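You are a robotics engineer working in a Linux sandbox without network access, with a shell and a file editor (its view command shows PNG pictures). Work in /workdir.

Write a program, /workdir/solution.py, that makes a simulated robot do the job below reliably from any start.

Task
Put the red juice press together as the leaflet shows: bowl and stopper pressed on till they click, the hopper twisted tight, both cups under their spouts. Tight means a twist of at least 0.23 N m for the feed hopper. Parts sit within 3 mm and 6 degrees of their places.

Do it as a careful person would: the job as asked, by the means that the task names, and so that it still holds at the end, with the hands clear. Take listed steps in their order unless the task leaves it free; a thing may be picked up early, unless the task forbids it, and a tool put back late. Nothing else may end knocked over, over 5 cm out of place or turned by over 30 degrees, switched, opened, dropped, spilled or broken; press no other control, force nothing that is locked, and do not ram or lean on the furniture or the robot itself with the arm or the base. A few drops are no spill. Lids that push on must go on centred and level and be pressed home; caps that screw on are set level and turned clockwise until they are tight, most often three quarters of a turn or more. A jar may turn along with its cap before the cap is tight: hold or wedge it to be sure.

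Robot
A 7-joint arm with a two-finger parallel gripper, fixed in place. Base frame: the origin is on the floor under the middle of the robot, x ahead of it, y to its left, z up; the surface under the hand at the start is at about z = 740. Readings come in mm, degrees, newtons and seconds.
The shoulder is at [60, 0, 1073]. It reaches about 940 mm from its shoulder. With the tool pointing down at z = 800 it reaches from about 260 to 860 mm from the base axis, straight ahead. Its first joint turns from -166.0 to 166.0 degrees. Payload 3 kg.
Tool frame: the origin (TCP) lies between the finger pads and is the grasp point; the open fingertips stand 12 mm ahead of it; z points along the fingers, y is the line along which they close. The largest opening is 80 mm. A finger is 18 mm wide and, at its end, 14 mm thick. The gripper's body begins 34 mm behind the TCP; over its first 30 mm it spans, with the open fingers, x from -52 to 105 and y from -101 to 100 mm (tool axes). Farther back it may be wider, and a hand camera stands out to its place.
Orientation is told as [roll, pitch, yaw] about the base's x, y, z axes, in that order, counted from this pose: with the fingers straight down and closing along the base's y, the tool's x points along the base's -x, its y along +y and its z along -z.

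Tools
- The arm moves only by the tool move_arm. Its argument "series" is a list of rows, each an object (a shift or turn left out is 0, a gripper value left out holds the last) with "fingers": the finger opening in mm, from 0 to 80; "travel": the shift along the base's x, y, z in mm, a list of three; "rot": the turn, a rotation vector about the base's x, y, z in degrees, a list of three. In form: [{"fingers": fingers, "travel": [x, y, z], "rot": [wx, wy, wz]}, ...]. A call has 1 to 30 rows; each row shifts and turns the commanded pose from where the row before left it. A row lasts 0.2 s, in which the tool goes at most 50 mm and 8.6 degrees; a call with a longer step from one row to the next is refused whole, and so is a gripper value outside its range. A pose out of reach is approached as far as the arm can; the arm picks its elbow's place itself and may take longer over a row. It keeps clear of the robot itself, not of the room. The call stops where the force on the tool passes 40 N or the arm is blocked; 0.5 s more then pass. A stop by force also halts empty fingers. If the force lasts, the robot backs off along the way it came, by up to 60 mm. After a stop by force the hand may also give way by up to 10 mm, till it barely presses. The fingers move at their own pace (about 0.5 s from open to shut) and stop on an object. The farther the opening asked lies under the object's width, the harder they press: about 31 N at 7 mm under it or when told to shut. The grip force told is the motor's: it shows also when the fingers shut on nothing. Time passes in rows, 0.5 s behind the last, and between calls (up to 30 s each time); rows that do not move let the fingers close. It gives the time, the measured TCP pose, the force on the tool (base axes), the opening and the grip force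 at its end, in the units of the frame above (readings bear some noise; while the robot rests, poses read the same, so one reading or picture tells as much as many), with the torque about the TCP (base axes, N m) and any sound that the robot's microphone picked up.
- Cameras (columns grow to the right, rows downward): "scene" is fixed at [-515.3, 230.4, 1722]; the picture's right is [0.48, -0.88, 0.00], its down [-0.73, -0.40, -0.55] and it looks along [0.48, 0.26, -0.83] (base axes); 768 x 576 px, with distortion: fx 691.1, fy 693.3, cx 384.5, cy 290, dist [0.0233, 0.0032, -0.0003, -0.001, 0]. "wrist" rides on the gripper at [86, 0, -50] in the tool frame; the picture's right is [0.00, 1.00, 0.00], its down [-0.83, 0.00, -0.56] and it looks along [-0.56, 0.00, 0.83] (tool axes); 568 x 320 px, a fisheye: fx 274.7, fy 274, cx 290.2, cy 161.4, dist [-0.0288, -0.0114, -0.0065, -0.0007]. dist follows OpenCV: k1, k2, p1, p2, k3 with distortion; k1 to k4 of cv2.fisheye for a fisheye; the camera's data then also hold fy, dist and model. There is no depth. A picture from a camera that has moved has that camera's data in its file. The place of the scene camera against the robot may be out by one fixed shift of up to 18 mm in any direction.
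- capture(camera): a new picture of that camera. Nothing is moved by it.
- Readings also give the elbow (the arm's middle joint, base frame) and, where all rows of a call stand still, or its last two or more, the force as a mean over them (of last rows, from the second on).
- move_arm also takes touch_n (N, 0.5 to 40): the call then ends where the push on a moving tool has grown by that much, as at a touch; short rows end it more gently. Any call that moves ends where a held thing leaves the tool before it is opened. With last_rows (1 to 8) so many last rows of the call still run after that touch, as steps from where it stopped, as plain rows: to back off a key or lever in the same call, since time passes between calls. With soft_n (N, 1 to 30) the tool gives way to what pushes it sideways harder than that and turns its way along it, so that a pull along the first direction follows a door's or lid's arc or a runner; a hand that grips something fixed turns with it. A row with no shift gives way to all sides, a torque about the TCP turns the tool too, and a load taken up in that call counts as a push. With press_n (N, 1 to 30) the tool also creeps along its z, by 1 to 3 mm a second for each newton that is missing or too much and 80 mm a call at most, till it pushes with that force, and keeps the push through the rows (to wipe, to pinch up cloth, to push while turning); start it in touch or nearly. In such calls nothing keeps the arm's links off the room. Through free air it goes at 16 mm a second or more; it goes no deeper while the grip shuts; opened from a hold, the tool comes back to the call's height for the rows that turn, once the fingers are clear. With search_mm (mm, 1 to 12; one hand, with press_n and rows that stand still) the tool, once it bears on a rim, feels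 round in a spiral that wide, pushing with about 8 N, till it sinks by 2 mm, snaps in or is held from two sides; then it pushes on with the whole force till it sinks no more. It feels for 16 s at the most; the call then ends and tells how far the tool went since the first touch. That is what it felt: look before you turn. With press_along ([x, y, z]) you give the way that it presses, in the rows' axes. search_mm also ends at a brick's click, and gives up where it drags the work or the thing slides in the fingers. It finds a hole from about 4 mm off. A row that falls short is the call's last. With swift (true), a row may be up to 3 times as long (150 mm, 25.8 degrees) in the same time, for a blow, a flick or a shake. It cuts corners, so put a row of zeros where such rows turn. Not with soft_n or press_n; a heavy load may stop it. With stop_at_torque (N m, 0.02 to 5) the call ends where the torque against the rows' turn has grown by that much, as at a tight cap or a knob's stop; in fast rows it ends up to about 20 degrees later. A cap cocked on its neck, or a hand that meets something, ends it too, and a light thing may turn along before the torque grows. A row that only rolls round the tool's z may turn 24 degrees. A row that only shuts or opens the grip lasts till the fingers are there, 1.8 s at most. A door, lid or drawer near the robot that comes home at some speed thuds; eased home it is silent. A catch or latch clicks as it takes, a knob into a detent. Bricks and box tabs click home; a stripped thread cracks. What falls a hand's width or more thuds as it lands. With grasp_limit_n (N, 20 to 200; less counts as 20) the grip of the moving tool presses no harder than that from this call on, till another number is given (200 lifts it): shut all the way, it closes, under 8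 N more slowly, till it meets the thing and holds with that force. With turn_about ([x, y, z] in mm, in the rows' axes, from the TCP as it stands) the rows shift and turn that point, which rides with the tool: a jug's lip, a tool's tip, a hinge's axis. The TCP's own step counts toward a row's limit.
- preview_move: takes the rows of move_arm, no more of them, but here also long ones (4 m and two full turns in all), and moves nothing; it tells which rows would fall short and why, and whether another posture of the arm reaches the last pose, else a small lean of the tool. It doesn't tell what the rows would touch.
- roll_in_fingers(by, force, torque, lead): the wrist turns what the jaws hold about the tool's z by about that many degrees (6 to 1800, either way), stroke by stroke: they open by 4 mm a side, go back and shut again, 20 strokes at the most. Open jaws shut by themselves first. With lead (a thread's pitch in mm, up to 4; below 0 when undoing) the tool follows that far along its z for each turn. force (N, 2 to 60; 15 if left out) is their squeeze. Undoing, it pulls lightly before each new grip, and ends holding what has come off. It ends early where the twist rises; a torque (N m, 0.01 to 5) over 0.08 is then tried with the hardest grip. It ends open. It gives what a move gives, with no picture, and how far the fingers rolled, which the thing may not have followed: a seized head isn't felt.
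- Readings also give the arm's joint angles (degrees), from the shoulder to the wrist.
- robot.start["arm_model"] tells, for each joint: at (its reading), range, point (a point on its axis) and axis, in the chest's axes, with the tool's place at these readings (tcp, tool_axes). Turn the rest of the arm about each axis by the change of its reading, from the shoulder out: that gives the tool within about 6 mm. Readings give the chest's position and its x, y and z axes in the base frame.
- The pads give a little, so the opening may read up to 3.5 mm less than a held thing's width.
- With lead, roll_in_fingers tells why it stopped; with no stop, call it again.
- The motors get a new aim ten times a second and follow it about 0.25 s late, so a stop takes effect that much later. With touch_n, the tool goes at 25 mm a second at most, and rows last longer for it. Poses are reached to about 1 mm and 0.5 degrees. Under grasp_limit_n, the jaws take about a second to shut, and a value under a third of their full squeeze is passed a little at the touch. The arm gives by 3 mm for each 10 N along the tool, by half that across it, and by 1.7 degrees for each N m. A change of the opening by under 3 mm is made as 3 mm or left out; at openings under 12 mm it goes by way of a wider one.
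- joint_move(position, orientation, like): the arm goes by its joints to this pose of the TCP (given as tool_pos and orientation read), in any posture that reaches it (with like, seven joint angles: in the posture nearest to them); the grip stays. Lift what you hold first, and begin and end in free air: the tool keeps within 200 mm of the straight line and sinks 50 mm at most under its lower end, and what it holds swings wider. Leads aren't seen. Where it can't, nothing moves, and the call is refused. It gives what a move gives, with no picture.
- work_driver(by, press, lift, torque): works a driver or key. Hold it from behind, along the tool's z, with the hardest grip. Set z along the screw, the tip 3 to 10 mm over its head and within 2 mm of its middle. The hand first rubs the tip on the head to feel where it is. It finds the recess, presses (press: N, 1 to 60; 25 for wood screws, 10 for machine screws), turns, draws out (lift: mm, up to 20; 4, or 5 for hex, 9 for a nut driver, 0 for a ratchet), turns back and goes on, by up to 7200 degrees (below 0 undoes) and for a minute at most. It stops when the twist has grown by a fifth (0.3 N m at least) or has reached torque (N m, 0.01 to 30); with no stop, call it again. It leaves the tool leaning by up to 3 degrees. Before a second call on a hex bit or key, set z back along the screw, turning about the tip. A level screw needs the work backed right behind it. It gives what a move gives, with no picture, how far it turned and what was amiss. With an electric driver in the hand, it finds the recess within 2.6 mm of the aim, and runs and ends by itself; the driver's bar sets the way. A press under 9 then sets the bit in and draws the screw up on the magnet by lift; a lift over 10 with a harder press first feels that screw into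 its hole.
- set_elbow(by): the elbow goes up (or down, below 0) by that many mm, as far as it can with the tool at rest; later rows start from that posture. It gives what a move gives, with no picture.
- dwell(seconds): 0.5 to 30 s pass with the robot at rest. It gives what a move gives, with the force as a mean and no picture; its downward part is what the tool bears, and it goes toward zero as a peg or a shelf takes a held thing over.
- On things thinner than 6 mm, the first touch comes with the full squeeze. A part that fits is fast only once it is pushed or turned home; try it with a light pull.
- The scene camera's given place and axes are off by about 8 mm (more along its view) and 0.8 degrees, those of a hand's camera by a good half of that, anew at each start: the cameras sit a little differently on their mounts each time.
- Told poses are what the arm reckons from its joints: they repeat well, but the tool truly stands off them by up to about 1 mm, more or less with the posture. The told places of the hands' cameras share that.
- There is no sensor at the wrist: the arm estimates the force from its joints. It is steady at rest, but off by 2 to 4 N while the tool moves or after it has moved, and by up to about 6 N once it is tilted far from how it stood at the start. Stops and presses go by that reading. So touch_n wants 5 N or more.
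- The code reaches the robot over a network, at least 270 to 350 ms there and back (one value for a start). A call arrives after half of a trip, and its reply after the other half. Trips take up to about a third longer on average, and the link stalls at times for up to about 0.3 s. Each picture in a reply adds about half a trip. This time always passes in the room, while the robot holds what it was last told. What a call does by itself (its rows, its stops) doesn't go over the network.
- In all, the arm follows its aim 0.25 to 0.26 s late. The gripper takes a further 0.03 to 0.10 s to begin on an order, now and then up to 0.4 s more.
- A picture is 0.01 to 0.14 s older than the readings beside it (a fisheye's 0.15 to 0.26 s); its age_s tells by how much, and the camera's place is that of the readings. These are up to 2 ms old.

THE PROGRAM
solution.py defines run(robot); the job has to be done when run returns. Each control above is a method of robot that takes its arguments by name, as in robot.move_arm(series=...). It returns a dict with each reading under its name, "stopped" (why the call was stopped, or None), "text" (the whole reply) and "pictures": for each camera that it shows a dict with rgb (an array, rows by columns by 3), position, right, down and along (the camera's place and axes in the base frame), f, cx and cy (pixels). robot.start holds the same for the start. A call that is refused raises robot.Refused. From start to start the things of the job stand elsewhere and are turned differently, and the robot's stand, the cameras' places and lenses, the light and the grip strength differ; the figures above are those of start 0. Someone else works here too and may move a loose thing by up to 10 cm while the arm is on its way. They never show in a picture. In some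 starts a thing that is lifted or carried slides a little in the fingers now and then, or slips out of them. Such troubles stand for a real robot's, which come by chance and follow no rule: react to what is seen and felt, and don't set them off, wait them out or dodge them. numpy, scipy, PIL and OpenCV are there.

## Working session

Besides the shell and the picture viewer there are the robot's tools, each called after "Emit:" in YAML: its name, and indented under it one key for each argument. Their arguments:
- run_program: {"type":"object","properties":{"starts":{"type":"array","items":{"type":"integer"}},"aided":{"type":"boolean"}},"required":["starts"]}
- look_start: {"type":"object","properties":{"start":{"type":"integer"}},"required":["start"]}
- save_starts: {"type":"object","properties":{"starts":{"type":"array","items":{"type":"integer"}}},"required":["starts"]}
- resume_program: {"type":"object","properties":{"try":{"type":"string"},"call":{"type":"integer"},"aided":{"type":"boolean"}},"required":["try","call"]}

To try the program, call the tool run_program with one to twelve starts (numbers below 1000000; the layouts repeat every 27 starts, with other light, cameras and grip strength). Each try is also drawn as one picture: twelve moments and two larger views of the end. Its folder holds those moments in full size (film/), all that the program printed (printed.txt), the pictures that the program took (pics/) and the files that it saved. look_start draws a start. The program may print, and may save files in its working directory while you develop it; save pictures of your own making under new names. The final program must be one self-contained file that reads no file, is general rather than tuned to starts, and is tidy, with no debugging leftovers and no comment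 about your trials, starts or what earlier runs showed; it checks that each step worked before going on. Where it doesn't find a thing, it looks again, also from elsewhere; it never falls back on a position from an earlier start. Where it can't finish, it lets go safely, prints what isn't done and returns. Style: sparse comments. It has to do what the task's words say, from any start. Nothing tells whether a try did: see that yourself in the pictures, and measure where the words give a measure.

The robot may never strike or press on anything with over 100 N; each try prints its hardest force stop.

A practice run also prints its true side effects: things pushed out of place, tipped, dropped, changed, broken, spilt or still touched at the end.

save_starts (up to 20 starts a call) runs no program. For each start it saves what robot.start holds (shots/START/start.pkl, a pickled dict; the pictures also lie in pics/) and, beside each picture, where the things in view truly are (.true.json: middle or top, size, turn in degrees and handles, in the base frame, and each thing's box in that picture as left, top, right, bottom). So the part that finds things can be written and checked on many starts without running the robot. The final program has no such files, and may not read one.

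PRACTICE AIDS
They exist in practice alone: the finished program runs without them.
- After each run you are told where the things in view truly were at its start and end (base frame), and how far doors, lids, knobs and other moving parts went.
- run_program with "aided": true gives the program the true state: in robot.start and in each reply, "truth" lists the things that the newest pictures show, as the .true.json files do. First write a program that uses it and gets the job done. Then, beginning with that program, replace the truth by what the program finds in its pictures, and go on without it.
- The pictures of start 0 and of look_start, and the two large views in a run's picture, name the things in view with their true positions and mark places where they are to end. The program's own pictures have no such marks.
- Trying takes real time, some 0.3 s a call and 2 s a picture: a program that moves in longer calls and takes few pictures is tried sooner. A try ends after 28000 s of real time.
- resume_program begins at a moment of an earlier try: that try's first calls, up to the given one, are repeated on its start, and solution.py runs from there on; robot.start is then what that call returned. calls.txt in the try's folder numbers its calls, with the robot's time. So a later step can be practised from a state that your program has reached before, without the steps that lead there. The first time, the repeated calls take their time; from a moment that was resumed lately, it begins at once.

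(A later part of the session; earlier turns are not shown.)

```bash
cd /workdir; cat src/1_geometry.py src/2_shapes.py src/3_models.py
```

```text
"""Assembles the slow juice press in the leaflet's order. Units: mm, degrees, newtons."""
from functools import cached_property, lru_cache
from itertools import islice, product

import cv2
import numpy as np
from scipy.spatial import ConvexHull
from scipy.spatial.transform import Rotation

TABLE, BOARD = 740.0, 748.0
UP = np.array([0.0, 0.0, 1.0])
FINGERS_DOWN = np.diag([-1.0, 1.0, -1.0])

# The hand in tool axes, as boxes from corner to corner; a finger is measured from its pad.
CAMERA = np.array([[0, -0.8268, -0.5625, 86.2], [1, 0, 0, 0], [0, -0.5625, 0.8268, -49.3], [0, 0, 0, 1]])
FINGER = np.array([((-9, 0, -8), (9, 14, 12)), ((-10, 9, -20), (10, 20, -10)), ((-10.5, 10, -34), (10.5, 25, -20))], float)
PALM = np.array([((-21, -102, -45), (21, 102, -34)), ((-30, -104, -105), (30, 104, -45)), ((-52, -17, -105), (-30, 17, -45)),
                 ((72, -15, -105), (108, 15, -48)), ((30, -8, -110), (72, 8, -72)), ((-55, -88, -180), (55, 55, -105))], float)
# The forearm as balls, so far back from the wrist and so far out along its hinge.
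FOREARM, FOREARM_RADIUS = np.array([(0, 0), (0, 45), (0, 85), (70, 80), (140, 55), (210, 15), (290, 0)], float), 55


class Trouble(Exception):
    """A step did not work and has to be begun anew."""


# ---------------------------------------------------------------- geometry

def unit(v):
    return v / (np.linalg.norm(v, axis=-1, keepdims=True) + 1e-12)


def wrap(angle, middle=0.0):
    return (angle - middle + 180) % 360 - 180 + middle


def turn(vector):
    return Rotation.from_rotvec(np.array(vector, float), degrees=True).as_matrix()


def turn_of(matrix):
    return Rotation.from_matrix(matrix).as_rotvec(degrees=True)


def rz(angle):
    cosine, sine = np.cos(np.radians(angle)), np.sin(np.radians(angle))
    return np.array([[cosine, -sine, 0], [sine, cosine, 0], [0, 0, 1]])


def polar(radius, angle, z=0.0):
    return np.array([radius * np.cos(np.radians(angle)), radius * np.sin(np.radians(angle)), z])


def heading(v):
    return np.degrees(np.arctan2(v[..., 1], v[..., 0]))


def between(a, b):
    return np.degrees(np.arccos(np.clip((unit(a) * unit(b)).sum(-1), -1, 1)))


def swing(a, b):
    """The shortest turn that takes direction a to direction b."""
    return unit(np.cross(a, b)) * np.asarray(between(a, b))[..., None]


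def pose(place=(0, 0, 0), axes=np.eye(3)):
    T = np.eye(4)
    T[:3, :3], T[:3, 3] = axes, place
    return T


def shifted(T, by):
    return pose(T[:3, 3] + by, T[:3, :3])


def carry(T, points):
    return points @ T[..., :3, :3].swapaxes(-1, -2) + (T[:3, 3] if T.ndim == 2 else T[:, None, :3, 3])


def backed(T, by):
    """The tool pose drawn back along its fingers."""
    return T @ pose((0, 0, -by))


def turned(T, angle, about):
    """The pose turned round the upright through a point."""
    return pose(about, rz(angle)) @ pose(-about) @ T


def apart(a, b):
    return np.linalg.norm(a - b, axis=-1)


def tool_axes(yaw, lean=0.0):
    """Fingers down, tipped by lean towards the heading yaw; the camera trails behind."""
    return rz(yaw) @ turn([0, -lean, 0]) @ FINGERS_DOWN


def yaw_and_swing(axes):
    tip = swing(-UP, axes[..., 2])
    return heading(-np.einsum('...ji,...j->...i', turn(tip), axes[..., 0])), tip


inverse = np.linalg.inv


# ---------------------------------------------------------------- shapes

class Shape:
    """A body of lathes (outline in r and z, axis place) and boxes (middle, half size, turn), with a rib's crest."""

    def __init__(self, lathes=(), boxes=(), paint=(), rib=None, clear=False, step=2.5):
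        self.lathes = [(np.array(outline, float), np.array([*at, 0.0])) for outline, at in lathes]
        self.boxes = [(np.array(middle, float), np.array(half, float), turn(by)) for middle, half, by in boxes]
        self.clear, self.step, self.fields, self.cones, self.known = clear, step, [], [], {}
        edges, skin = [], []
        for outline, at in self.lathes:
            inside = np.zeros((760, 400), np.uint8)
            cv2.fillPoly(inside, [np.int32((np.where(outline[:, :1] > 0, outline, outline - [5, 0]) + [0, 30]) * 32)], 1, shift=3)
            self.fields.append((cv2.distanceTransform(1 - inside, cv2.DIST_L2, 5) - cv2.distanceTransform(inside, cv2.DIST_L2, 5)) / 4)
            for before, here, after in zip(np.roll(outline, 1, 0), outline, np.roll(outline, -1, 0)):
                if here[0] > 0 and between(here - before, after - here) > 28:
                    points = circle(*here, step)
                    edges.append(np.c_[at + points, unit(np.cross(UP, points))])
                if after[1] > here[1] + 1 and min(here[0], after[0]) > 0:
                    self.cones.append((*here, *after, at))
                skin += [at + circle(r, z, 7) for r, z in np.linspace(here, after, 2 + int(np.hypot(*(after - here)) / 9))[1:]]
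        for middle, half, R in self.boxes:
            for axis in range(3):
                for signs in ((1, 1), (1, -1), (-1, 1), (-1, -1)):
                    along = np.arange(1.5 - half[axis], half[axis] - 1, step)
                    points = np.roll(np.c_[along, np.tile(signs * np.roll(half, -axis)[1:], (len(along), 1))], axis, 1)
                    edges.append(np.c_[middle + points @ R.T, np.tile(R[:, axis], (len(along), 1))])
            skin.append(middle + box_skin(-half, half, max(8, step)) @ R.T)
        if rib is not None:
            edges.append(np.c_[rib, unit(np.gradient(rib, axis=0))])
            skin.append(rib[::3])
        self.is_round = not self.boxes and rib is None
        self.edges, self.skin = np.vstack(edges), np.vstack(skin)
        self.spots = np.vstack([np.c_[points, np.tile(colour, (len(points), 1))] for colour, points in paint])
        self.middle = np.array([0, 0, (self.skin[:, 2].min() + self.skin[:, 2].max()) / 2])
        self.size = np.linalg.norm(self.skin - self.middle, axis=1).max()
        foot = np.hypot(*self.skin[self.skin[:, 2] < self.skin[:, 2].min() + 0.1, :2].T).max()
        self.least_tilt = 0.65 * np.degrees(np.arcsin((BOARD - TABLE) / (2 * foot)))

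    def distance(self, points, opaque=False):
        """Signed distance to the surface."""
        nearest = np.full(points.shape[:-1], 1e3)
        for (_, at), field in list(zip(self.lathes, self.fields))[int(opaque and self.clear):]:
            r, z = np.hypot(points[..., 0] - at[0], points[..., 1] - at[1]) * 4, (points[..., 2] + 30) * 4
            column, row = np.minimum(r, 399), np.clip(z, 0, 759)
            value = field[(row + 0.5).astype(int), (column + 0.5).astype(int)] + np.hypot(r - column, z - row) / 5
            nearest = np.minimum(nearest, value)
        for middle, half, R in self.boxes:
            out = np.abs((points - middle) @ R) - half
            nearest = np.minimum(nearest, np.linalg.norm(np.maximum(out, 0), axis=-1) + np.minimum(out.max(-1), 0))
        return nearest

    def hides(self, points, eye):
        steps = np.r_[0.8:12:1.2, 12:min(2 * self.size, 140):2.5]
        return (self.distance(points[:, None] + unit(eye - points)[:, None] * steps[:, None], True) < -0.45).any(1)

    def outline(self, eye, every=1):
        """Points and tangents of the edges and silhouettes that are seen from eye."""
        edges = [self.edges]
        for r0, z0, r1, z1, at in self.cones:
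            e = eye - at
            cosine = (r0 + (r1 - r0) * (e[2] - z0) / (z1 - z0)) / (np.hypot(e[0], e[1]) + 1e-9)
            if abs(cosine) < 1:
                count = int(np.hypot(r1 - r0, z1 - z0) / self.step) + 1
                for angle in heading(e) + np.degrees(np.arccos(cosine)) * np.array([-1, 1]):
                    low, high = polar(r0, angle, z0), polar(r1, angle, z1)
                    points = at + low + (np.arange(count)[:, None] + 0.5) / count * (high - low)
                    edges.append(np.c_[points, np.tile(unit(high - low), (count, 1))])
        edges = np.vstack(edges)[::every]
        edges = edges[~self.hides(edges[:, :3], eye)]
        return edges[:, :3], edges[:, 3:]

    def template(self, eye, thinning):
        """A thinned outline and the coloured spots in sight, kept for like viewpoints."""
        side = heading(eye) if self.is_round else 0.0
        key = (round(between(eye - self.middle, UP) / 6), round(np.log(np.linalg.norm(eye - self.middle)) * 4),
               0 if self.is_round else round(heading(eye) / 10))
            seen_from = eye @ rz(side)
            spots = self.spots[~self.hides(self.spots[:, :3], seen_from)]
            self.known[key] = *self.outline(seen_from, max(2, len(self.edges) // 200)), spots[:, :3], spots[:, 3:]
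        points, tangents, spots, colours = (a[::thinning] for a in self.known[key])
        R = rz(side).T
        return points @ R, tangents @ R, spots @ R, colours

    def resting(self, tilt, towards, yaw=0.0):
        """The pose with its middle over the origin and its lowest point at zero height."""
        R = turn(polar(tilt, towards + 90)) @ rz(yaw)
        return pose(-(R @ self.middle) * [1, 1, 0] - UP * (self.skin @ R[2]).min(), R)


def circle(radius, z, step):
    angles = np.linspace(0, 2 * np.pi, int(max(12, 2 * np.pi * radius / step)), endpoint=False)
    return np.c_[radius * np.cos(angles), radius * np.sin(angles), z + 0 * angles]


def box_skin(low, high, step):
    ticks = [np.linspace(a, b, 2 + int((b - a) / step)) for a, b in zip(low, high)]
    points = np.stack(np.meshgrid(*ticks), -1).reshape(-1, 3)
    return points[((points == low) | (points == high)).any(1)]


def lathe(*outline, at=(0, 0)):
    return outline, at


def ring(inner, outer, low, high, at=(0, 0)):
    return lathe((outer, low), (outer, high), (inner, high), (inner, low), at=at)


def bands(*rings, at=(0, 0)):
    return np.vstack([circle(r, z, max(r / 2, 1)) for r, z in rings]) + [*at, 0]


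def helix(radii, low, high, turns):
    share = np.linspace(0, 1, 170)
    return polar(np.interp(share, np.linspace(0, 1, len(radii)), radii), 360 * turns * share, low + (high - low) * share).T


def spoke(radius, angle, z, half):
    return polar(radius, angle, z), half, (0, 0, angle)


def finger_skin(box, opening, side, step):
    return (box_skin(*box, step) + [0, opening / 2, 0]) * [1, side, 1]


@lru_cache
def hand_skin(opening, step=5):
    fingers = [finger_skin(box, opening, side, step) for box in FINGER for side in (-1, 1)]
    return np.float32(np.vstack(fingers + [box_skin(*box, 3 * step) for box in PALM]))

# Colours are log red/green, log blue/green and log brightness.
RED, GREEN, LIME = (0.9, -0.1, -0.82), (-0.42, -0.62, -0.65), (-0.36, -0.3, -0.33)
BROWN, DARK_BROWN, SMOKE = (0.24, -0.16, -1.0), (0.18, -0.12, -1.25), (-0.08, 0.01, -0.4)
WHITE, PALE, SHADED, GREY, BLACK = (-0.01, 0, -0.05), (0, -0.02, -0.3), (0.01, -0.04, -0.62), (-0.01, 0.01, -0.92), (-0.02, 0.03, -1.3)
GREEN_RING, GREY_RING, SOCKET = (-68, -82), (68, -82), polar(80, -130)[:2]
CUP = lathe((0, 0), (25.7, 0), (28.9, 72), (25.5, 72), (22.7, 3.2), (0, 3.2))
BOWL_WALL = lathe((11.5, 0), (56, 0), (56, 81.7), (52.3, 81.7), (52.3, 4.2), (11.5, 4.2))

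MOTOR = Shape([lathe((0, 8), (67, 8), (63, 70), (55.5, 98), (0, 98)),
               lathe((0, 98), (11, 98), (11, 100), (5.5, 100), (5.5, 128), (0, 128)),
               ring(27, 31.8, 14, 19, GREEN_RING), ring(27, 31.8, 14, 19, GREY_RING)],
              [((0, -27, 5), (111.6, 99.6, 3), (0, 0, 0))],
              [(RED, bands((65, 40), (59.5, 84))), (GREEN, bands((29.4, 19), at=GREEN_RING)),
               (GREY, bands((29.4, 19), at=GREY_RING))])
LEAFLET = Shape(boxes=[((0, -14, 133), (210, 1, 151), (-28, 0, 0))], step=8,
                paint=[(WHITE, np.array([(x, 0.53 * z - 87, z) for x in (-204, 204) for z in range(15, 260, 20)], float))])
JUICE_CUP = Shape([CUP], paint=[(LIME, bands((26.5, 18), (27.7, 52)))], clear=True)
PULP_CUP = Shape([CUP], paint=[(GREY, bands((26.5, 18), (27.7, 52), (24.7, 52), (12, 0)))])
PLAIN_BOWL = Shape([BOWL_WALL], paint=[(SMOKE, bands((55.5, 45), (55.5, 70)))], clear=True)
BOWL = Shape([BOWL_WALL, ring(6.5, 9.2, 16, 25, SOCKET)],
             [spoke(74.5, -130, 9.2, (19, 10.2, 6.5)), spoke(74.3, -50, 10, (18.5, 10.5, 6.2))],
             [(SMOKE, bands((55.5, 45))),
              (GREEN, np.vstack([bands((7.5, 25), at=SOCKET), [polar(r, -130, z) for r in (62, 67, 89) for z in (3, 16)]]))],
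             clear=True)
CAGE = Shape([ring(46.5, 51.1, 57.7, 68), ring(46.5, 51.1, 0, 6.4)], paint=[(WHITE, bands((48.6, 68), (48.6, 6), (48.6, 0), (51, 63)))])
STRAINER = Shape([lathe((13, 0), (32.5, 0), (43.5, 64.5), (45.2, 64.5), (45.2, 74), (38.5, 74), (38.5, 64), (30.5, 7.5), (13, 7.5))],
                 paint=[(BROWN, bands((42, 74), (45.2, 69), (22, 7), (22, 0))), (PALE, bands((35.8, 20), (39.9, 45)))])
AUGER_PAINT = [(DARK_BROWN, bands((27.5, 22), (23.5, 38), (16, 50.5), (14, 0))), (SHADED, bands((6.6, 64), (2, 71.5)))]
PLAIN_AUGER = Shape([lathe((0, 0), (23, 0), (28.5, 10), (29, 28), (21.5, 47), (12, 55), (6.6, 56), (6.6, 71), (0, 72))], paint=AUGER_PAINT)
AUGER = Shape([lathe((0, 0), (23.5, 0), (25, 8), (25, 28), (21.7, 38), (17, 48), (11.5, 54), (6.6, 56), (6.6, 70.5), (0, 72))],
              paint=AUGER_PAINT, rib=helix((28.6, 28.7, 30, 26.8, 23), 7.2, 48.2, 2.5))
HOPPER = Shape([lathe((60, 0), (60, 14), (24.5, 13.6), (25, 67.5), (28.5, 74), (24.5, 74), (20.5, 66), (20.5, 9), (56, 9), (56, 0))],
               paint=[(BLACK, bands((50, 14), (35, 14), (24.2, 40), (20, 50), (40, 9)))])
PUSHER = Shape([lathe((0, 0), (18, 0), (19.5, 2.5), (19.5, 58.2), (29.5, 58.2), (29.5, 61), (13.6, 61), (14, 76.8), (11, 80), (0, 80))],
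               paint=[(PALE, bands((22, 61), (7, 80))), (SHADED, bands((19.5, 15), (19.5, 40)))])
STOPPER = Shape([lathe((0, 0), (4.8, 0), (6.1, 7.6), (8.7, 7.6), (9.4, 19.8), (7.2, 22), (0, 22))],
                paint=[(RED, bands((3, 22), (9.1, 14), (5.4, 3.5), (2, 0)))], step=1.0)
```

```bash
cd /workdir; cat src/4_vision.py src/5_arm.py
```

```text
# ---------------------------------------------------------------- vision

class View:
    """A wrist picture. The mount holds the camera's true offset, as a shift and a turn in its own axes."""

    def __init__(self, picture, mount, tool, opening):
        self.lens, self.mount, self.opening = picture, mount, opening
        told = pose(picture['position'], np.array([picture['right'], picture['down'], picture['along']]).T)
        told = 0.6 * told + 0.4 * tool @ CAMERA
        u, _, v = np.linalg.svd(told[:3, :3].T)
        self.told_axes, self.told_place = u @ v, told[:3, 3]
        self.tool = pose(self.told_place, self.told_axes.T) @ inverse(CAMERA)
        smooth = cv2.GaussianBlur(picture['rgb'].astype(np.float32), (0, 0), 0.7)
        self.gx, self.gy = (cv2.Scharr(np.log(smooth + 25), -1, *order) / 32 for order in ((1, 0), (0, 1)))
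        red, green, blue = cv2.split(np.log(smooth + 12))
        light = (red + green + blue) / 3
        self.colour = cv2.merge([red - green - 0.13, blue - green + 0.16, light - np.percentile(light[40:240, 60:500], 85)])
        self.mask_fingers()

    def mask_fingers(self):
        height, width = self.colour.shape[:2]
        self.free, self.maps = np.zeros((height, width), np.uint8), {}
        cv2.circle(self.free, (width // 2, height // 2), int(0.48 * width), 1, -1)
        self.free[[0, 1, -2, -1]] = 0
        for side, box in product((-1, 1), FINGER):
            self.mask(carry(self.tool, finger_skin(box, self.opening, side, 50)))

    def mask(self, points):
        hull = cv2.convexHull(np.int32(np.round(self.project(points))))
        cv2.fillConvexPoly(self.free, hull, 0)
        cv2.polylines(self.free, [hull], True, 0, 3)
        self.maps = {}

    @property
    def place(self):
        return self.told_place + self.mount[:3] @ self.told_axes

    @property
    def axes(self):
        return cv2.Rodrigues(np.radians(self.mount[3:]))[0].T @ self.told_axes

    def pixel(self, q):
        lens, k = self.lens, self.lens['dist']
        r = np.hypot(q[..., 0], q[..., 1]) + 1e-9
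        t = np.minimum(np.arctan2(r, q[..., 2]), 1.4)
        scale = t * np.polyval([k[3], k[2], k[1], k[0], 1], t * t) / r
        return q[..., :2] * scale[..., None] * [lens['f'], lens['fy']] + [lens['cx'], lens['cy']]

    def project(self, points):
        return self.pixel((points - self.place) @ self.axes.T)

    def slopes(self, points):
        """Camera coordinates, pixels, and how the pixels change with the camera coordinates."""
        q = (points - self.place) @ self.axes.T
        uv = self.pixel(q)
        return q, uv, np.stack([self.pixel(q + 0.1 * e) - uv for e in np.eye(3)], -1) * 10

    @staticmethod
    def sample(image, uv):
        uv = uv.astype(np.float32).reshape(-1, uv.shape[-2], 2)
        return cv2.remap(image, uv[..., 0], uv[..., 1], cv2.INTER_LINEAR)

    def edge_maps(self, slack):
        """Edge strength over its surroundings for eight directions, spread by slack pixels."""
        if slack not in self.maps:
            layers = []
            for angle in np.arange(8) * np.pi / 8:
                across, along = (np.sqrt(((self.gx * np.cos(a) + self.gy * np.sin(a)) ** 2).mean(2)) for a in (angle, angle + np.pi / 2))
                strength = np.float32(np.maximum(across - along, 0) ** 2)
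                strength = cv2.dilate(strength / (strength + 0.018 ** 2), np.ones((2 * slack - 1,) * 2))
                layers.append(cv2.GaussianBlur(strength, (0, 0), 0.6 * slack) - 0.7 * cv2.blur(strength, (27, 27)))
            self.maps[slack] = np.float32(layers) * self.free
        return self.maps[slack]


def likeness(seen, colours):
    tolerance = [0.06, 0.06, 0.4] + 0.3 * np.hypot(colours[:, :1], colours[:, 1:2])
    miss = (seen - np.float32(colours)) / np.float32(tolerance)
    return np.exp(-0.5 * np.einsum('...i,...i->...', miss, miss))


def scan(shape, T, shifts, views, slack, most=5):
    """How well the shape matches, in edges and colour, at the pose T moved by each of the shifts."""
    sums, middle = np.zeros((4, len(shifts))), carry(T, shape.middle)
    for view in nearest_views(views, middle, most):
        points, tangents, spots, colours = shape.template(carry(inverse(T), view.place), 1 + (slack > 2))
        q, uv, D = view.slopes(carry(T, np.vstack([points, spots, shape.middle])))
        slide = np.float32(shifts @ view.axes.T)
        moved = np.float32(uv - uv[-1])[:-1] + (slide @ np.float32(D - D[-1])[:-1].reshape(-1, 3).T).reshape(len(shifts), -1, 2)
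        moved = np.int32(moved + np.float32(view.pixel(q[-1] + slide) + 0.5)[:, None])
        height, width = view.free.shape
        cell = np.clip(moved[..., 1], 0, height - 1) * width + np.clip(moved[..., 0], 0, width - 1)
        n, free, weight = len(points), view.free.take(cell), 300 / np.linalg.norm(q[-1])
        along = np.einsum('nij,nj->ni', D[:n], tangents @ T[:3, :3].T @ view.axes.T)
        layer = np.int32(np.rint(heading(along) / 22.5 + 4)) % 8
        sums[0] += weight * view.edge_maps(slack).take(cell[:, :n] + layer * height * width).mean(1)
        sums[1] += weight * free[:, :n].mean(1)
        if len(spots):
            sums[2] += weight * (likeness(view.colour.reshape(-1, 3).take(cell[:, n:], 0), colours) * free[:, n:]).mean(1)
            sums[3] += weight * free[:, n:].mean(1)
    return np.maximum(sums[0], 0) / (sums[1] + 0.3) * (0.1 + sums[2] / (sums[3] + 0.3))


def nearest_views(views, point, most):
    costs = []
    for view in views:
        q = view.axes @ (point - view.place)
        off = np.abs(view.pixel(q) - [view.lens['cx'], view.lens['cy']]) / [290, 185]
        costs.append(np.linalg.norm(q) * (1 + off.max() ** 4) if off.max() < 1 else np.inf)
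    return [views[i] for i in np.argsort(costs)[:most] if np.isfinite(costs[i])]


def best_match(shape, poses, shifts, views, slack):
    scores = np.array([scan(shape, T, shifts, views, slack) for T in poses])
    which, where = np.unravel_index(scores.argmax(), scores.shape)
    return scores[which, where], shifted(poses[which], shifts[where])


def match(shape, T, views):
    return scan(shape, T, np.zeros((1, 3)), views, 2)[0]


def grid(reach, step):
    ticks = np.arange(-int(reach / step), int(reach / step) + 1) * step
    return np.stack(np.meshgrid(ticks, ticks, [0.0]), -1).reshape(-1, 3)


def edge_profiles(view, shape, T, about, frame, reach):
    """Edge candidates across each outline point, and how the point moves with the pose and the mount."""
    points, tangents = shape.outline(carry(inverse(T), view.place))
    points = carry(T, points)
    q, uv, D = view.slopes(points)
    normal = unit(np.einsum('nij,nj->ni', D, tangents @ T[:3, :3].T @ view.axes.T)[:, ::-1] * [1, -1])
    seen = view.sample(view.free, uv)[0] > 0
    if seen.sum() < 8:
        return None
    points, q, uv, D, normal = (a[seen] for a in (points, q, uv, D, normal))
    g = np.einsum('ni,nij->nj', normal, D)
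    G = g @ view.axes
    J = np.c_[G @ frame, np.radians(np.cross(points - about, G)) @ frame, -g, np.radians(np.cross(g, q))]
    offsets = np.arange(-reach - 0.5, reach + 0.6, 0.5)
    line = uv[:, None] + normal[:, None] * offsets[:, None]
    gx, gy, nx, ny = view.sample(view.gx, line), view.sample(view.gy, line), normal[:, :1, None], normal[:, 1:, None]
    across, along = np.sqrt(((gx * nx + gy * ny) ** 2).mean(-1)), np.sqrt(((gx * ny - gy * nx) ** 2).mean(-1))
    a, b, c = across[:, :-2], across[:, 1:-1], across[:, 2:]
    strength = np.where((b >= a) & (b > c), np.maximum(b - along[:, 1:-1], 0), 0) ** 2
    where = offsets[1:-1] + np.clip(0.25 * (a - c) / (a - 2 * b + c - 1e-9), -0.25, 0.25)
    strength = strength / (strength + 0.018 ** 2)
    best = np.argsort(-strength, axis=1)[:, :reach + 1]
    return J, np.take_along_axis(where, best, 1), np.take_along_axis(strength, best, 1)


def fit(shape, T, views, spread, reaches=(8, 3), about=None, frame=np.eye(3)):
    """Moves the shape onto the edges in the views; returns its pose and the share of its outline that is matched.

    The spread says how far it may shift and turn in the frame's axes; six more numbers free the camera mount.
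    """
    spread, random, total, quality = np.array(spread, float) + 1e-4, np.random.default_rng(1), np.zeros(len(spread)), 0.0
    about = carry(T, shape.middle) if about is None else about
    for reach in reaches:
        found = [p for p in (edge_profiles(view, shape, T, about, frame, reach) for view in views) if p]
        if not found:
            return T, 0.0
        J, where, strength = (np.vstack(part) for part in zip(*found))
        J, x = J[:, :len(spread)], np.zeros(len(spread))
        if reach > 3:
            some, offsets = slice(None, None, len(J) // 500 + 1), np.arange(-reach - 1, reach + 1.1, 0.5)
            sigma = np.minimum(spread, 0.6 * reach / (np.sqrt((J ** 2).mean(0)) + 1e-6))
            samples = random.normal(size=(1200, len(x))) * sigma
            for width in np.geomspace(reach / 4 + 0.5, 0.8, 6):
                table = (strength[some, None] * np.exp(-0.5 * ((where[some, None] - offsets[:, None]) / width) ** 2)).max(2)
                cell = np.clip(np.rint((samples @ J[some].T - offsets[0]) * 2), 0, len(offsets) - 1).astype(int)
                score = table[np.arange(len(table)), cell].mean(1) - 0.002 * (((total + samples) / spread) ** 2).sum(1)
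                elite = samples[np.argsort(-score)[:30]]
                x = elite[0]
                samples = elite[random.integers(12, size=1200)] + random.normal(size=(1200, 30)) @ (elite - elite.mean(0)) / 8
                samples[0] = x
        for width in (1.2, 1.2, 1, 1, 1, 0.9, 0.9, 0.8, 0.8, 0.8):
            weights = strength * np.exp(-0.5 * ((where - (J @ x)[:, None]) / width) ** 2)
            best = np.arange(len(J)), weights.argmax(1)
            w, prior = weights[best], 4 / spread ** 2
            x = np.linalg.solve(J.T @ (J * w[:, None]) + np.diag(prior), J.T @ (w * where[best]) - prior * total)
        spin, quality = turn(frame @ x[3:6]), w.mean()
        T = pose(about + frame @ x[:3] + spin @ (T[:3, 3] - about), spin @ T[:3, :3])
        about, total = about + frame @ x[:3], total + x
        if len(x) > 6:
            views[0].mount += x[6:]
    return T, quality


def red_spots(picture, height):
    """Where the larger red patches of a scene picture lie at that height, the largest first."""
    rgb = cv2.GaussianBlur(picture['rgb'].astype(np.float32), (0, 0), 1.5) + 8
    red = np.uint8((rgb[..., 0] > 2.3 * rgb[..., 1]) & (rgb[..., 0] > 45))
    _, _, stats, middles = cv2.connectedComponentsWithStats(red)
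    K = np.array([[picture['f'], 0, picture['cx']], [0, picture['fy'], picture['cy']], [0, 0, 1]])
    spots = []
    for i in 1 + np.argsort(-stats[1:, cv2.CC_STAT_AREA]):
        if stats[i, cv2.CC_STAT_AREA] > 100:
            x, y = cv2.undistortPoints(middles[i].reshape(1, 1, 2), K, np.array(picture['dist'])).ravel()
            ray = np.array([x, y, 1]) @ [picture['right'], picture['down'], picture['along']]
            spots.append(picture['position'] + ray * (height - picture['position'][2]) / ray[2])
    return spots


# ---------------------------------------------------------------- the arm

class Kinematics:
    def __init__(self, start):
        model, chest = start['arm_model'], np.array(start['chest axes']).T
        self.zero, self.range = np.array(model['at']), np.array(model['range'])
        self.points = np.array(model['point']) @ chest.T + start['chest position']
        self.axes = unit(np.array(model['axis']) @ chest.T)
        self.tcp = chest @ model['tcp'] + start['chest position']
        self.tool = chest @ np.array(model['tool_axes']).T
        self.shoulder = self.points[0]

    def forward(self, joints):
        R, t, points, axes = np.tile(np.eye(3), (len(joints), 1, 1)), np.zeros((len(joints), 3)), [], []
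        for point, axis, angle in zip(self.points, self.axes, (joints - self.zero).T):
            points.append(R @ point + t)
            axes.append(R @ axis)
            R = R @ turn(angle[:, None] * axis)
            t = points[-1] - R @ point
        return R @ self.tcp + t, R @ self.tool, np.stack(points, 1), np.stack(axes, 1)

    def links(self, joints):
        tcp, tool, points, axes = self.forward(joints)
        forearm = points[:, 5, None] - FOREARM[:, :1] * axes[:, 4, None] + FOREARM[:, 1:] * axes[:, 5, None]
        return np.concatenate([forearm, tcp[:, None] - tool[:, None, :, 2] * [[200], [250]]], 1)

    def solve(self, poses):
        """Elbow-up postures for the poses, and how many degrees each has to spare (below 0: out of reach)."""
        place, axes = poses[:, :3, 3], poses[:, :3, :3]
        joints = np.tile([0.0, 25, 0, 105, 0, 50, 0], (len(poses), 1))
        joints[:, 0] = heading(place - self.shoulder)
        joints[:, 6] = wrap(joints[:, 0] - yaw_and_swing(axes)[0], -45)
        for step in range(24):
            tcp, tool, points, hinges = self.forward(joints)
            error = np.c_[(place - tcp) / 300, np.radians(turn_of(axes @ tool.transpose(0, 2, 1)))]
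            J = np.concatenate([np.cross(hinges, tcp[:, None] - points) / 300, hinges], 2).transpose(0, 2, 1)
            pull = -np.radians(joints) * [0, 0, 0.5, 0, 0.15, 0, 0] * (step < 18)
            wanted = error[..., None] - J @ pull[..., None]
            move = pull + (J.transpose(0, 2, 1) @ np.linalg.solve(J @ J.transpose(0, 2, 1) + 2e-4 * np.eye(6), wanted))[..., 0]
            joints = joints + np.degrees(move * np.minimum(1, 0.4 / (np.abs(move).max(1, keepdims=True) + 1e-9)))
            joints[:, 3] = np.maximum(joints[:, 3], 30)
        low, high = self.range.T.copy()
        low[3:6], high[4] = (38, -100, 6), 100
        spare = np.minimum(joints - low, high - joints).min(1) - 4
        return joints, np.where(np.linalg.norm(error, axis=1) < 0.005, spare, -90)


class Arm:
    def __init__(self, robot):
        self.robot, self.kinematics = robot, Kinematics(robot.start)
        self.reply, self.held_width, self.snaps, self.popped = robot.start, None, 0, False
        self.aim = self.tool

    @property
    def tool(self):
        axes = Rotation.from_euler('xyz', self.reply['orientation'], degrees=True).as_matrix()
        return pose(self.reply['tool_pos'], axes @ FINGERS_DOWN)

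    @property
    def force(self):
        return np.array(self.reply['ft_force'])

    def bearing(self, place):
        return heading(place - self.kinematics.shoulder)

    def distance(self, place):
        return np.linalg.norm((place - self.kinematics.shoulder)[..., :2], axis=-1)

    def listen(self, reply):
        """A catch snaps as it takes and pops as it opens."""
        heard = str(reply.get('heard'))
        self.snaps += 'snap' in heard
        self.popped |= 'pop' in heard
        return reply

    def capture(self, camera):
        return self.listen(self.robot.capture(camera=camera))['pictures'][camera]

    def note(self, reply):
        self.reply = self.listen(reply)
        if reply['stopped'] or any(key.startswith('out of reach') for key in reply):
            self.aim = self.tool
        if self.held_width is not None and ('left the tool' in str(reply['stopped']) or abs(reply['opening'] - self.held_width) > 2.8):
            self.held_width = None
            raise Trouble('it slipped out of the fingers')
        return reply['stopped']

    def rows_to(self, poses, speed):
        rows, last = [], self.aim
        for T in poses:
            shift, spin = T[:3, 3] - last[:3, 3], turn_of(T[:3, :3] @ last[:3, :3].T)
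            count = int(max(np.linalg.norm(shift) / speed, np.linalg.norm(spin) / 8.5)) + 1
            rows += [{'travel': (shift / count).tolist(), 'rot': (spin / count).tolist()}] * count
            last = T
        return rows

    def move(self, *poses, speed=40, **options):
        """Goes straight from pose to pose; tells why it stopped, if it did."""
        rows = self.rows_to(poses, speed)
        if 'fingers' in options:
            rows[0] = dict(rows[0], fingers=float(options.pop('fingers')))
        self.aim = poses[-1]
        for first in range(0, len(rows), 30):
            if self.note(self.robot.move_arm(series=rows[first:first + 30], **options)):
                break
        return self.reply['stopped']

    def touch(self, place, speed, force=6):
        """Goes straight for the place, without turning; tells whether something stopped it."""
        start, way = self.aim, unit(place - self.aim[:3, 3])
        stopped = self.move(pose(place, start[:3, :3]), speed=speed, touch_n=force)
        if "row's line" in str(stopped):
            self.aim = shifted(start, way * (way @ (self.tool - start)[:3, 3]))
        return bool(stopped)

    def sync(self, tool):
        """In free air the tool stands at its aim, so a reading corrects what is known of that."""
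        share = 0.5 if self.is_at(self.aim, 1.5) else 1.0
        spin = turn(share * turn_of(tool[:3, :3] @ self.aim[:3, :3].T))
        self.aim = pose((self.aim + share * (tool - self.aim))[:3, 3], spin @ self.aim[:3, :3])

    def fingers(self, opening):
        """Moves the fingers and waits till they rest."""
        for _ in range(4):
            before = self.reply['opening']
            self.note(self.robot.move_arm(series=[{'fingers': float(opening)}]))
            if min(abs(self.reply['opening'] - before), abs(self.reply['opening'] - opening)) < 0.6:
                break

    def pushing(self):
        """The way to press so that the yielding arm pushes straight down."""
        return unit(polar(-0.08, self.bearing(self.aim[:3, 3]), -1))

    def press(self, force):
        """Pushes down from a touch, up to that force or till a catch takes, and lets off again."""
        snaps, start, idle = self.snaps, self.aim, self.force[2]
        for _ in range(10):
            missing = force - (self.force[2] - idle)
            if missing < 2 or self.snaps > snaps or self.move(shifted(self.aim, self.pushing() * min(missing / 2.6, 3)), speed=2):
                break
        debug('pressed', (self.tool - start)[2, 3], self.force, self.snaps > snaps)
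        self.move(pose([*start[:2, 3], self.tool[2, 3] + 0.5], start[:3, :3]), speed=5)

    def twist(self, angle, axis, force, torque, pace=3.0):
        """Turns the tool round an upright axis while it presses down; tells whether the torque stopped it."""
        count = int(np.ceil(abs(angle) / pace))
        poses = [turned(self.aim, angle * (i + 1) / count, axis) for i in range(count)]
        stopped = self.move(*poses, press_n=force, press_along=self.pushing().tolist(), stop_at_torque=torque)
        debug('twisted', self.tool, self.force, self.reply['torque'], str(stopped)[:30])
        return 'torque' in str(stopped)

    def ease_off(self):
        """Takes the push off after a twist."""
        self.move(shifted(self.aim, -self.pushing() * max(self.force[2] - 2, 0.5) / 2.4), speed=5)
        self.aim = self.tool

    def can_follow(self, poses):
        rows = self.rows_to(poses, 400)
        try:
            return 'would fall short' not in self.listen(self.robot.preview_move(series=self.merged(rows)))
        except self.robot.Refused:
            return False

    @staticmethod
    def merged(rows):
        """Joins equal rows into long ones."""
        groups = []
        for row in rows:
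            if groups and groups[-1][0] is row:
                groups[-1][1] += 1
            else:
                groups.append([row, 1])
        return [{key: [v * count for v in row[key]] for key in row} for row, count in groups]

    def arc(self, start, goal, fineness=1):
        """Poses on a curve round the shoulder, turning the way that the last joint allows."""
        ends, shoulder = [], self.kinematics.shoulder
        joint7 = self.reply['joint angles'][6]
        for T, middle in ((start, -joint7), (goal, 45)):
            yaw, tip = yaw_and_swing(T[:3, :3])
            bearing = self.bearing(T[:3, 3])
            ends.append(np.r_[self.distance(T[:3, 3]), bearing, T[2, 3], wrap(yaw - bearing, middle), tip])
        count = int(fineness * (np.abs(ends[1] - ends[0])[:4] / [120, 12, 120, 40]).max()) + 1
        return [pose(polar(*v[:3]) + shoulder * [1, 1, 0], turn(v[4:]) @ tool_axes(v[1] + v[3]))
                for v in np.linspace(*ends, count + 1)[1:]]

    def change_posture(self, T, like=None):
        angles = Rotation.from_matrix(T[:3, :3] @ FINGERS_DOWN).as_euler('xyz', degrees=True)
        options = {} if like is None else {'like': like.tolist()}
        try:
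            reply = self.robot.joint_move(position=T[:3, 3].tolist(), orientation=angles.tolist(), **options)
        except self.robot.Refused:
            return False
        self.aim = T
        return not self.note(reply)

    def is_at(self, T, within=4.0):
        return (np.linalg.norm(self.tool[:3, 3] - T[:3, 3]) < within
                and np.linalg.norm(turn_of(self.tool[:3, :3] @ T[:3, :3].T)) < within)
```

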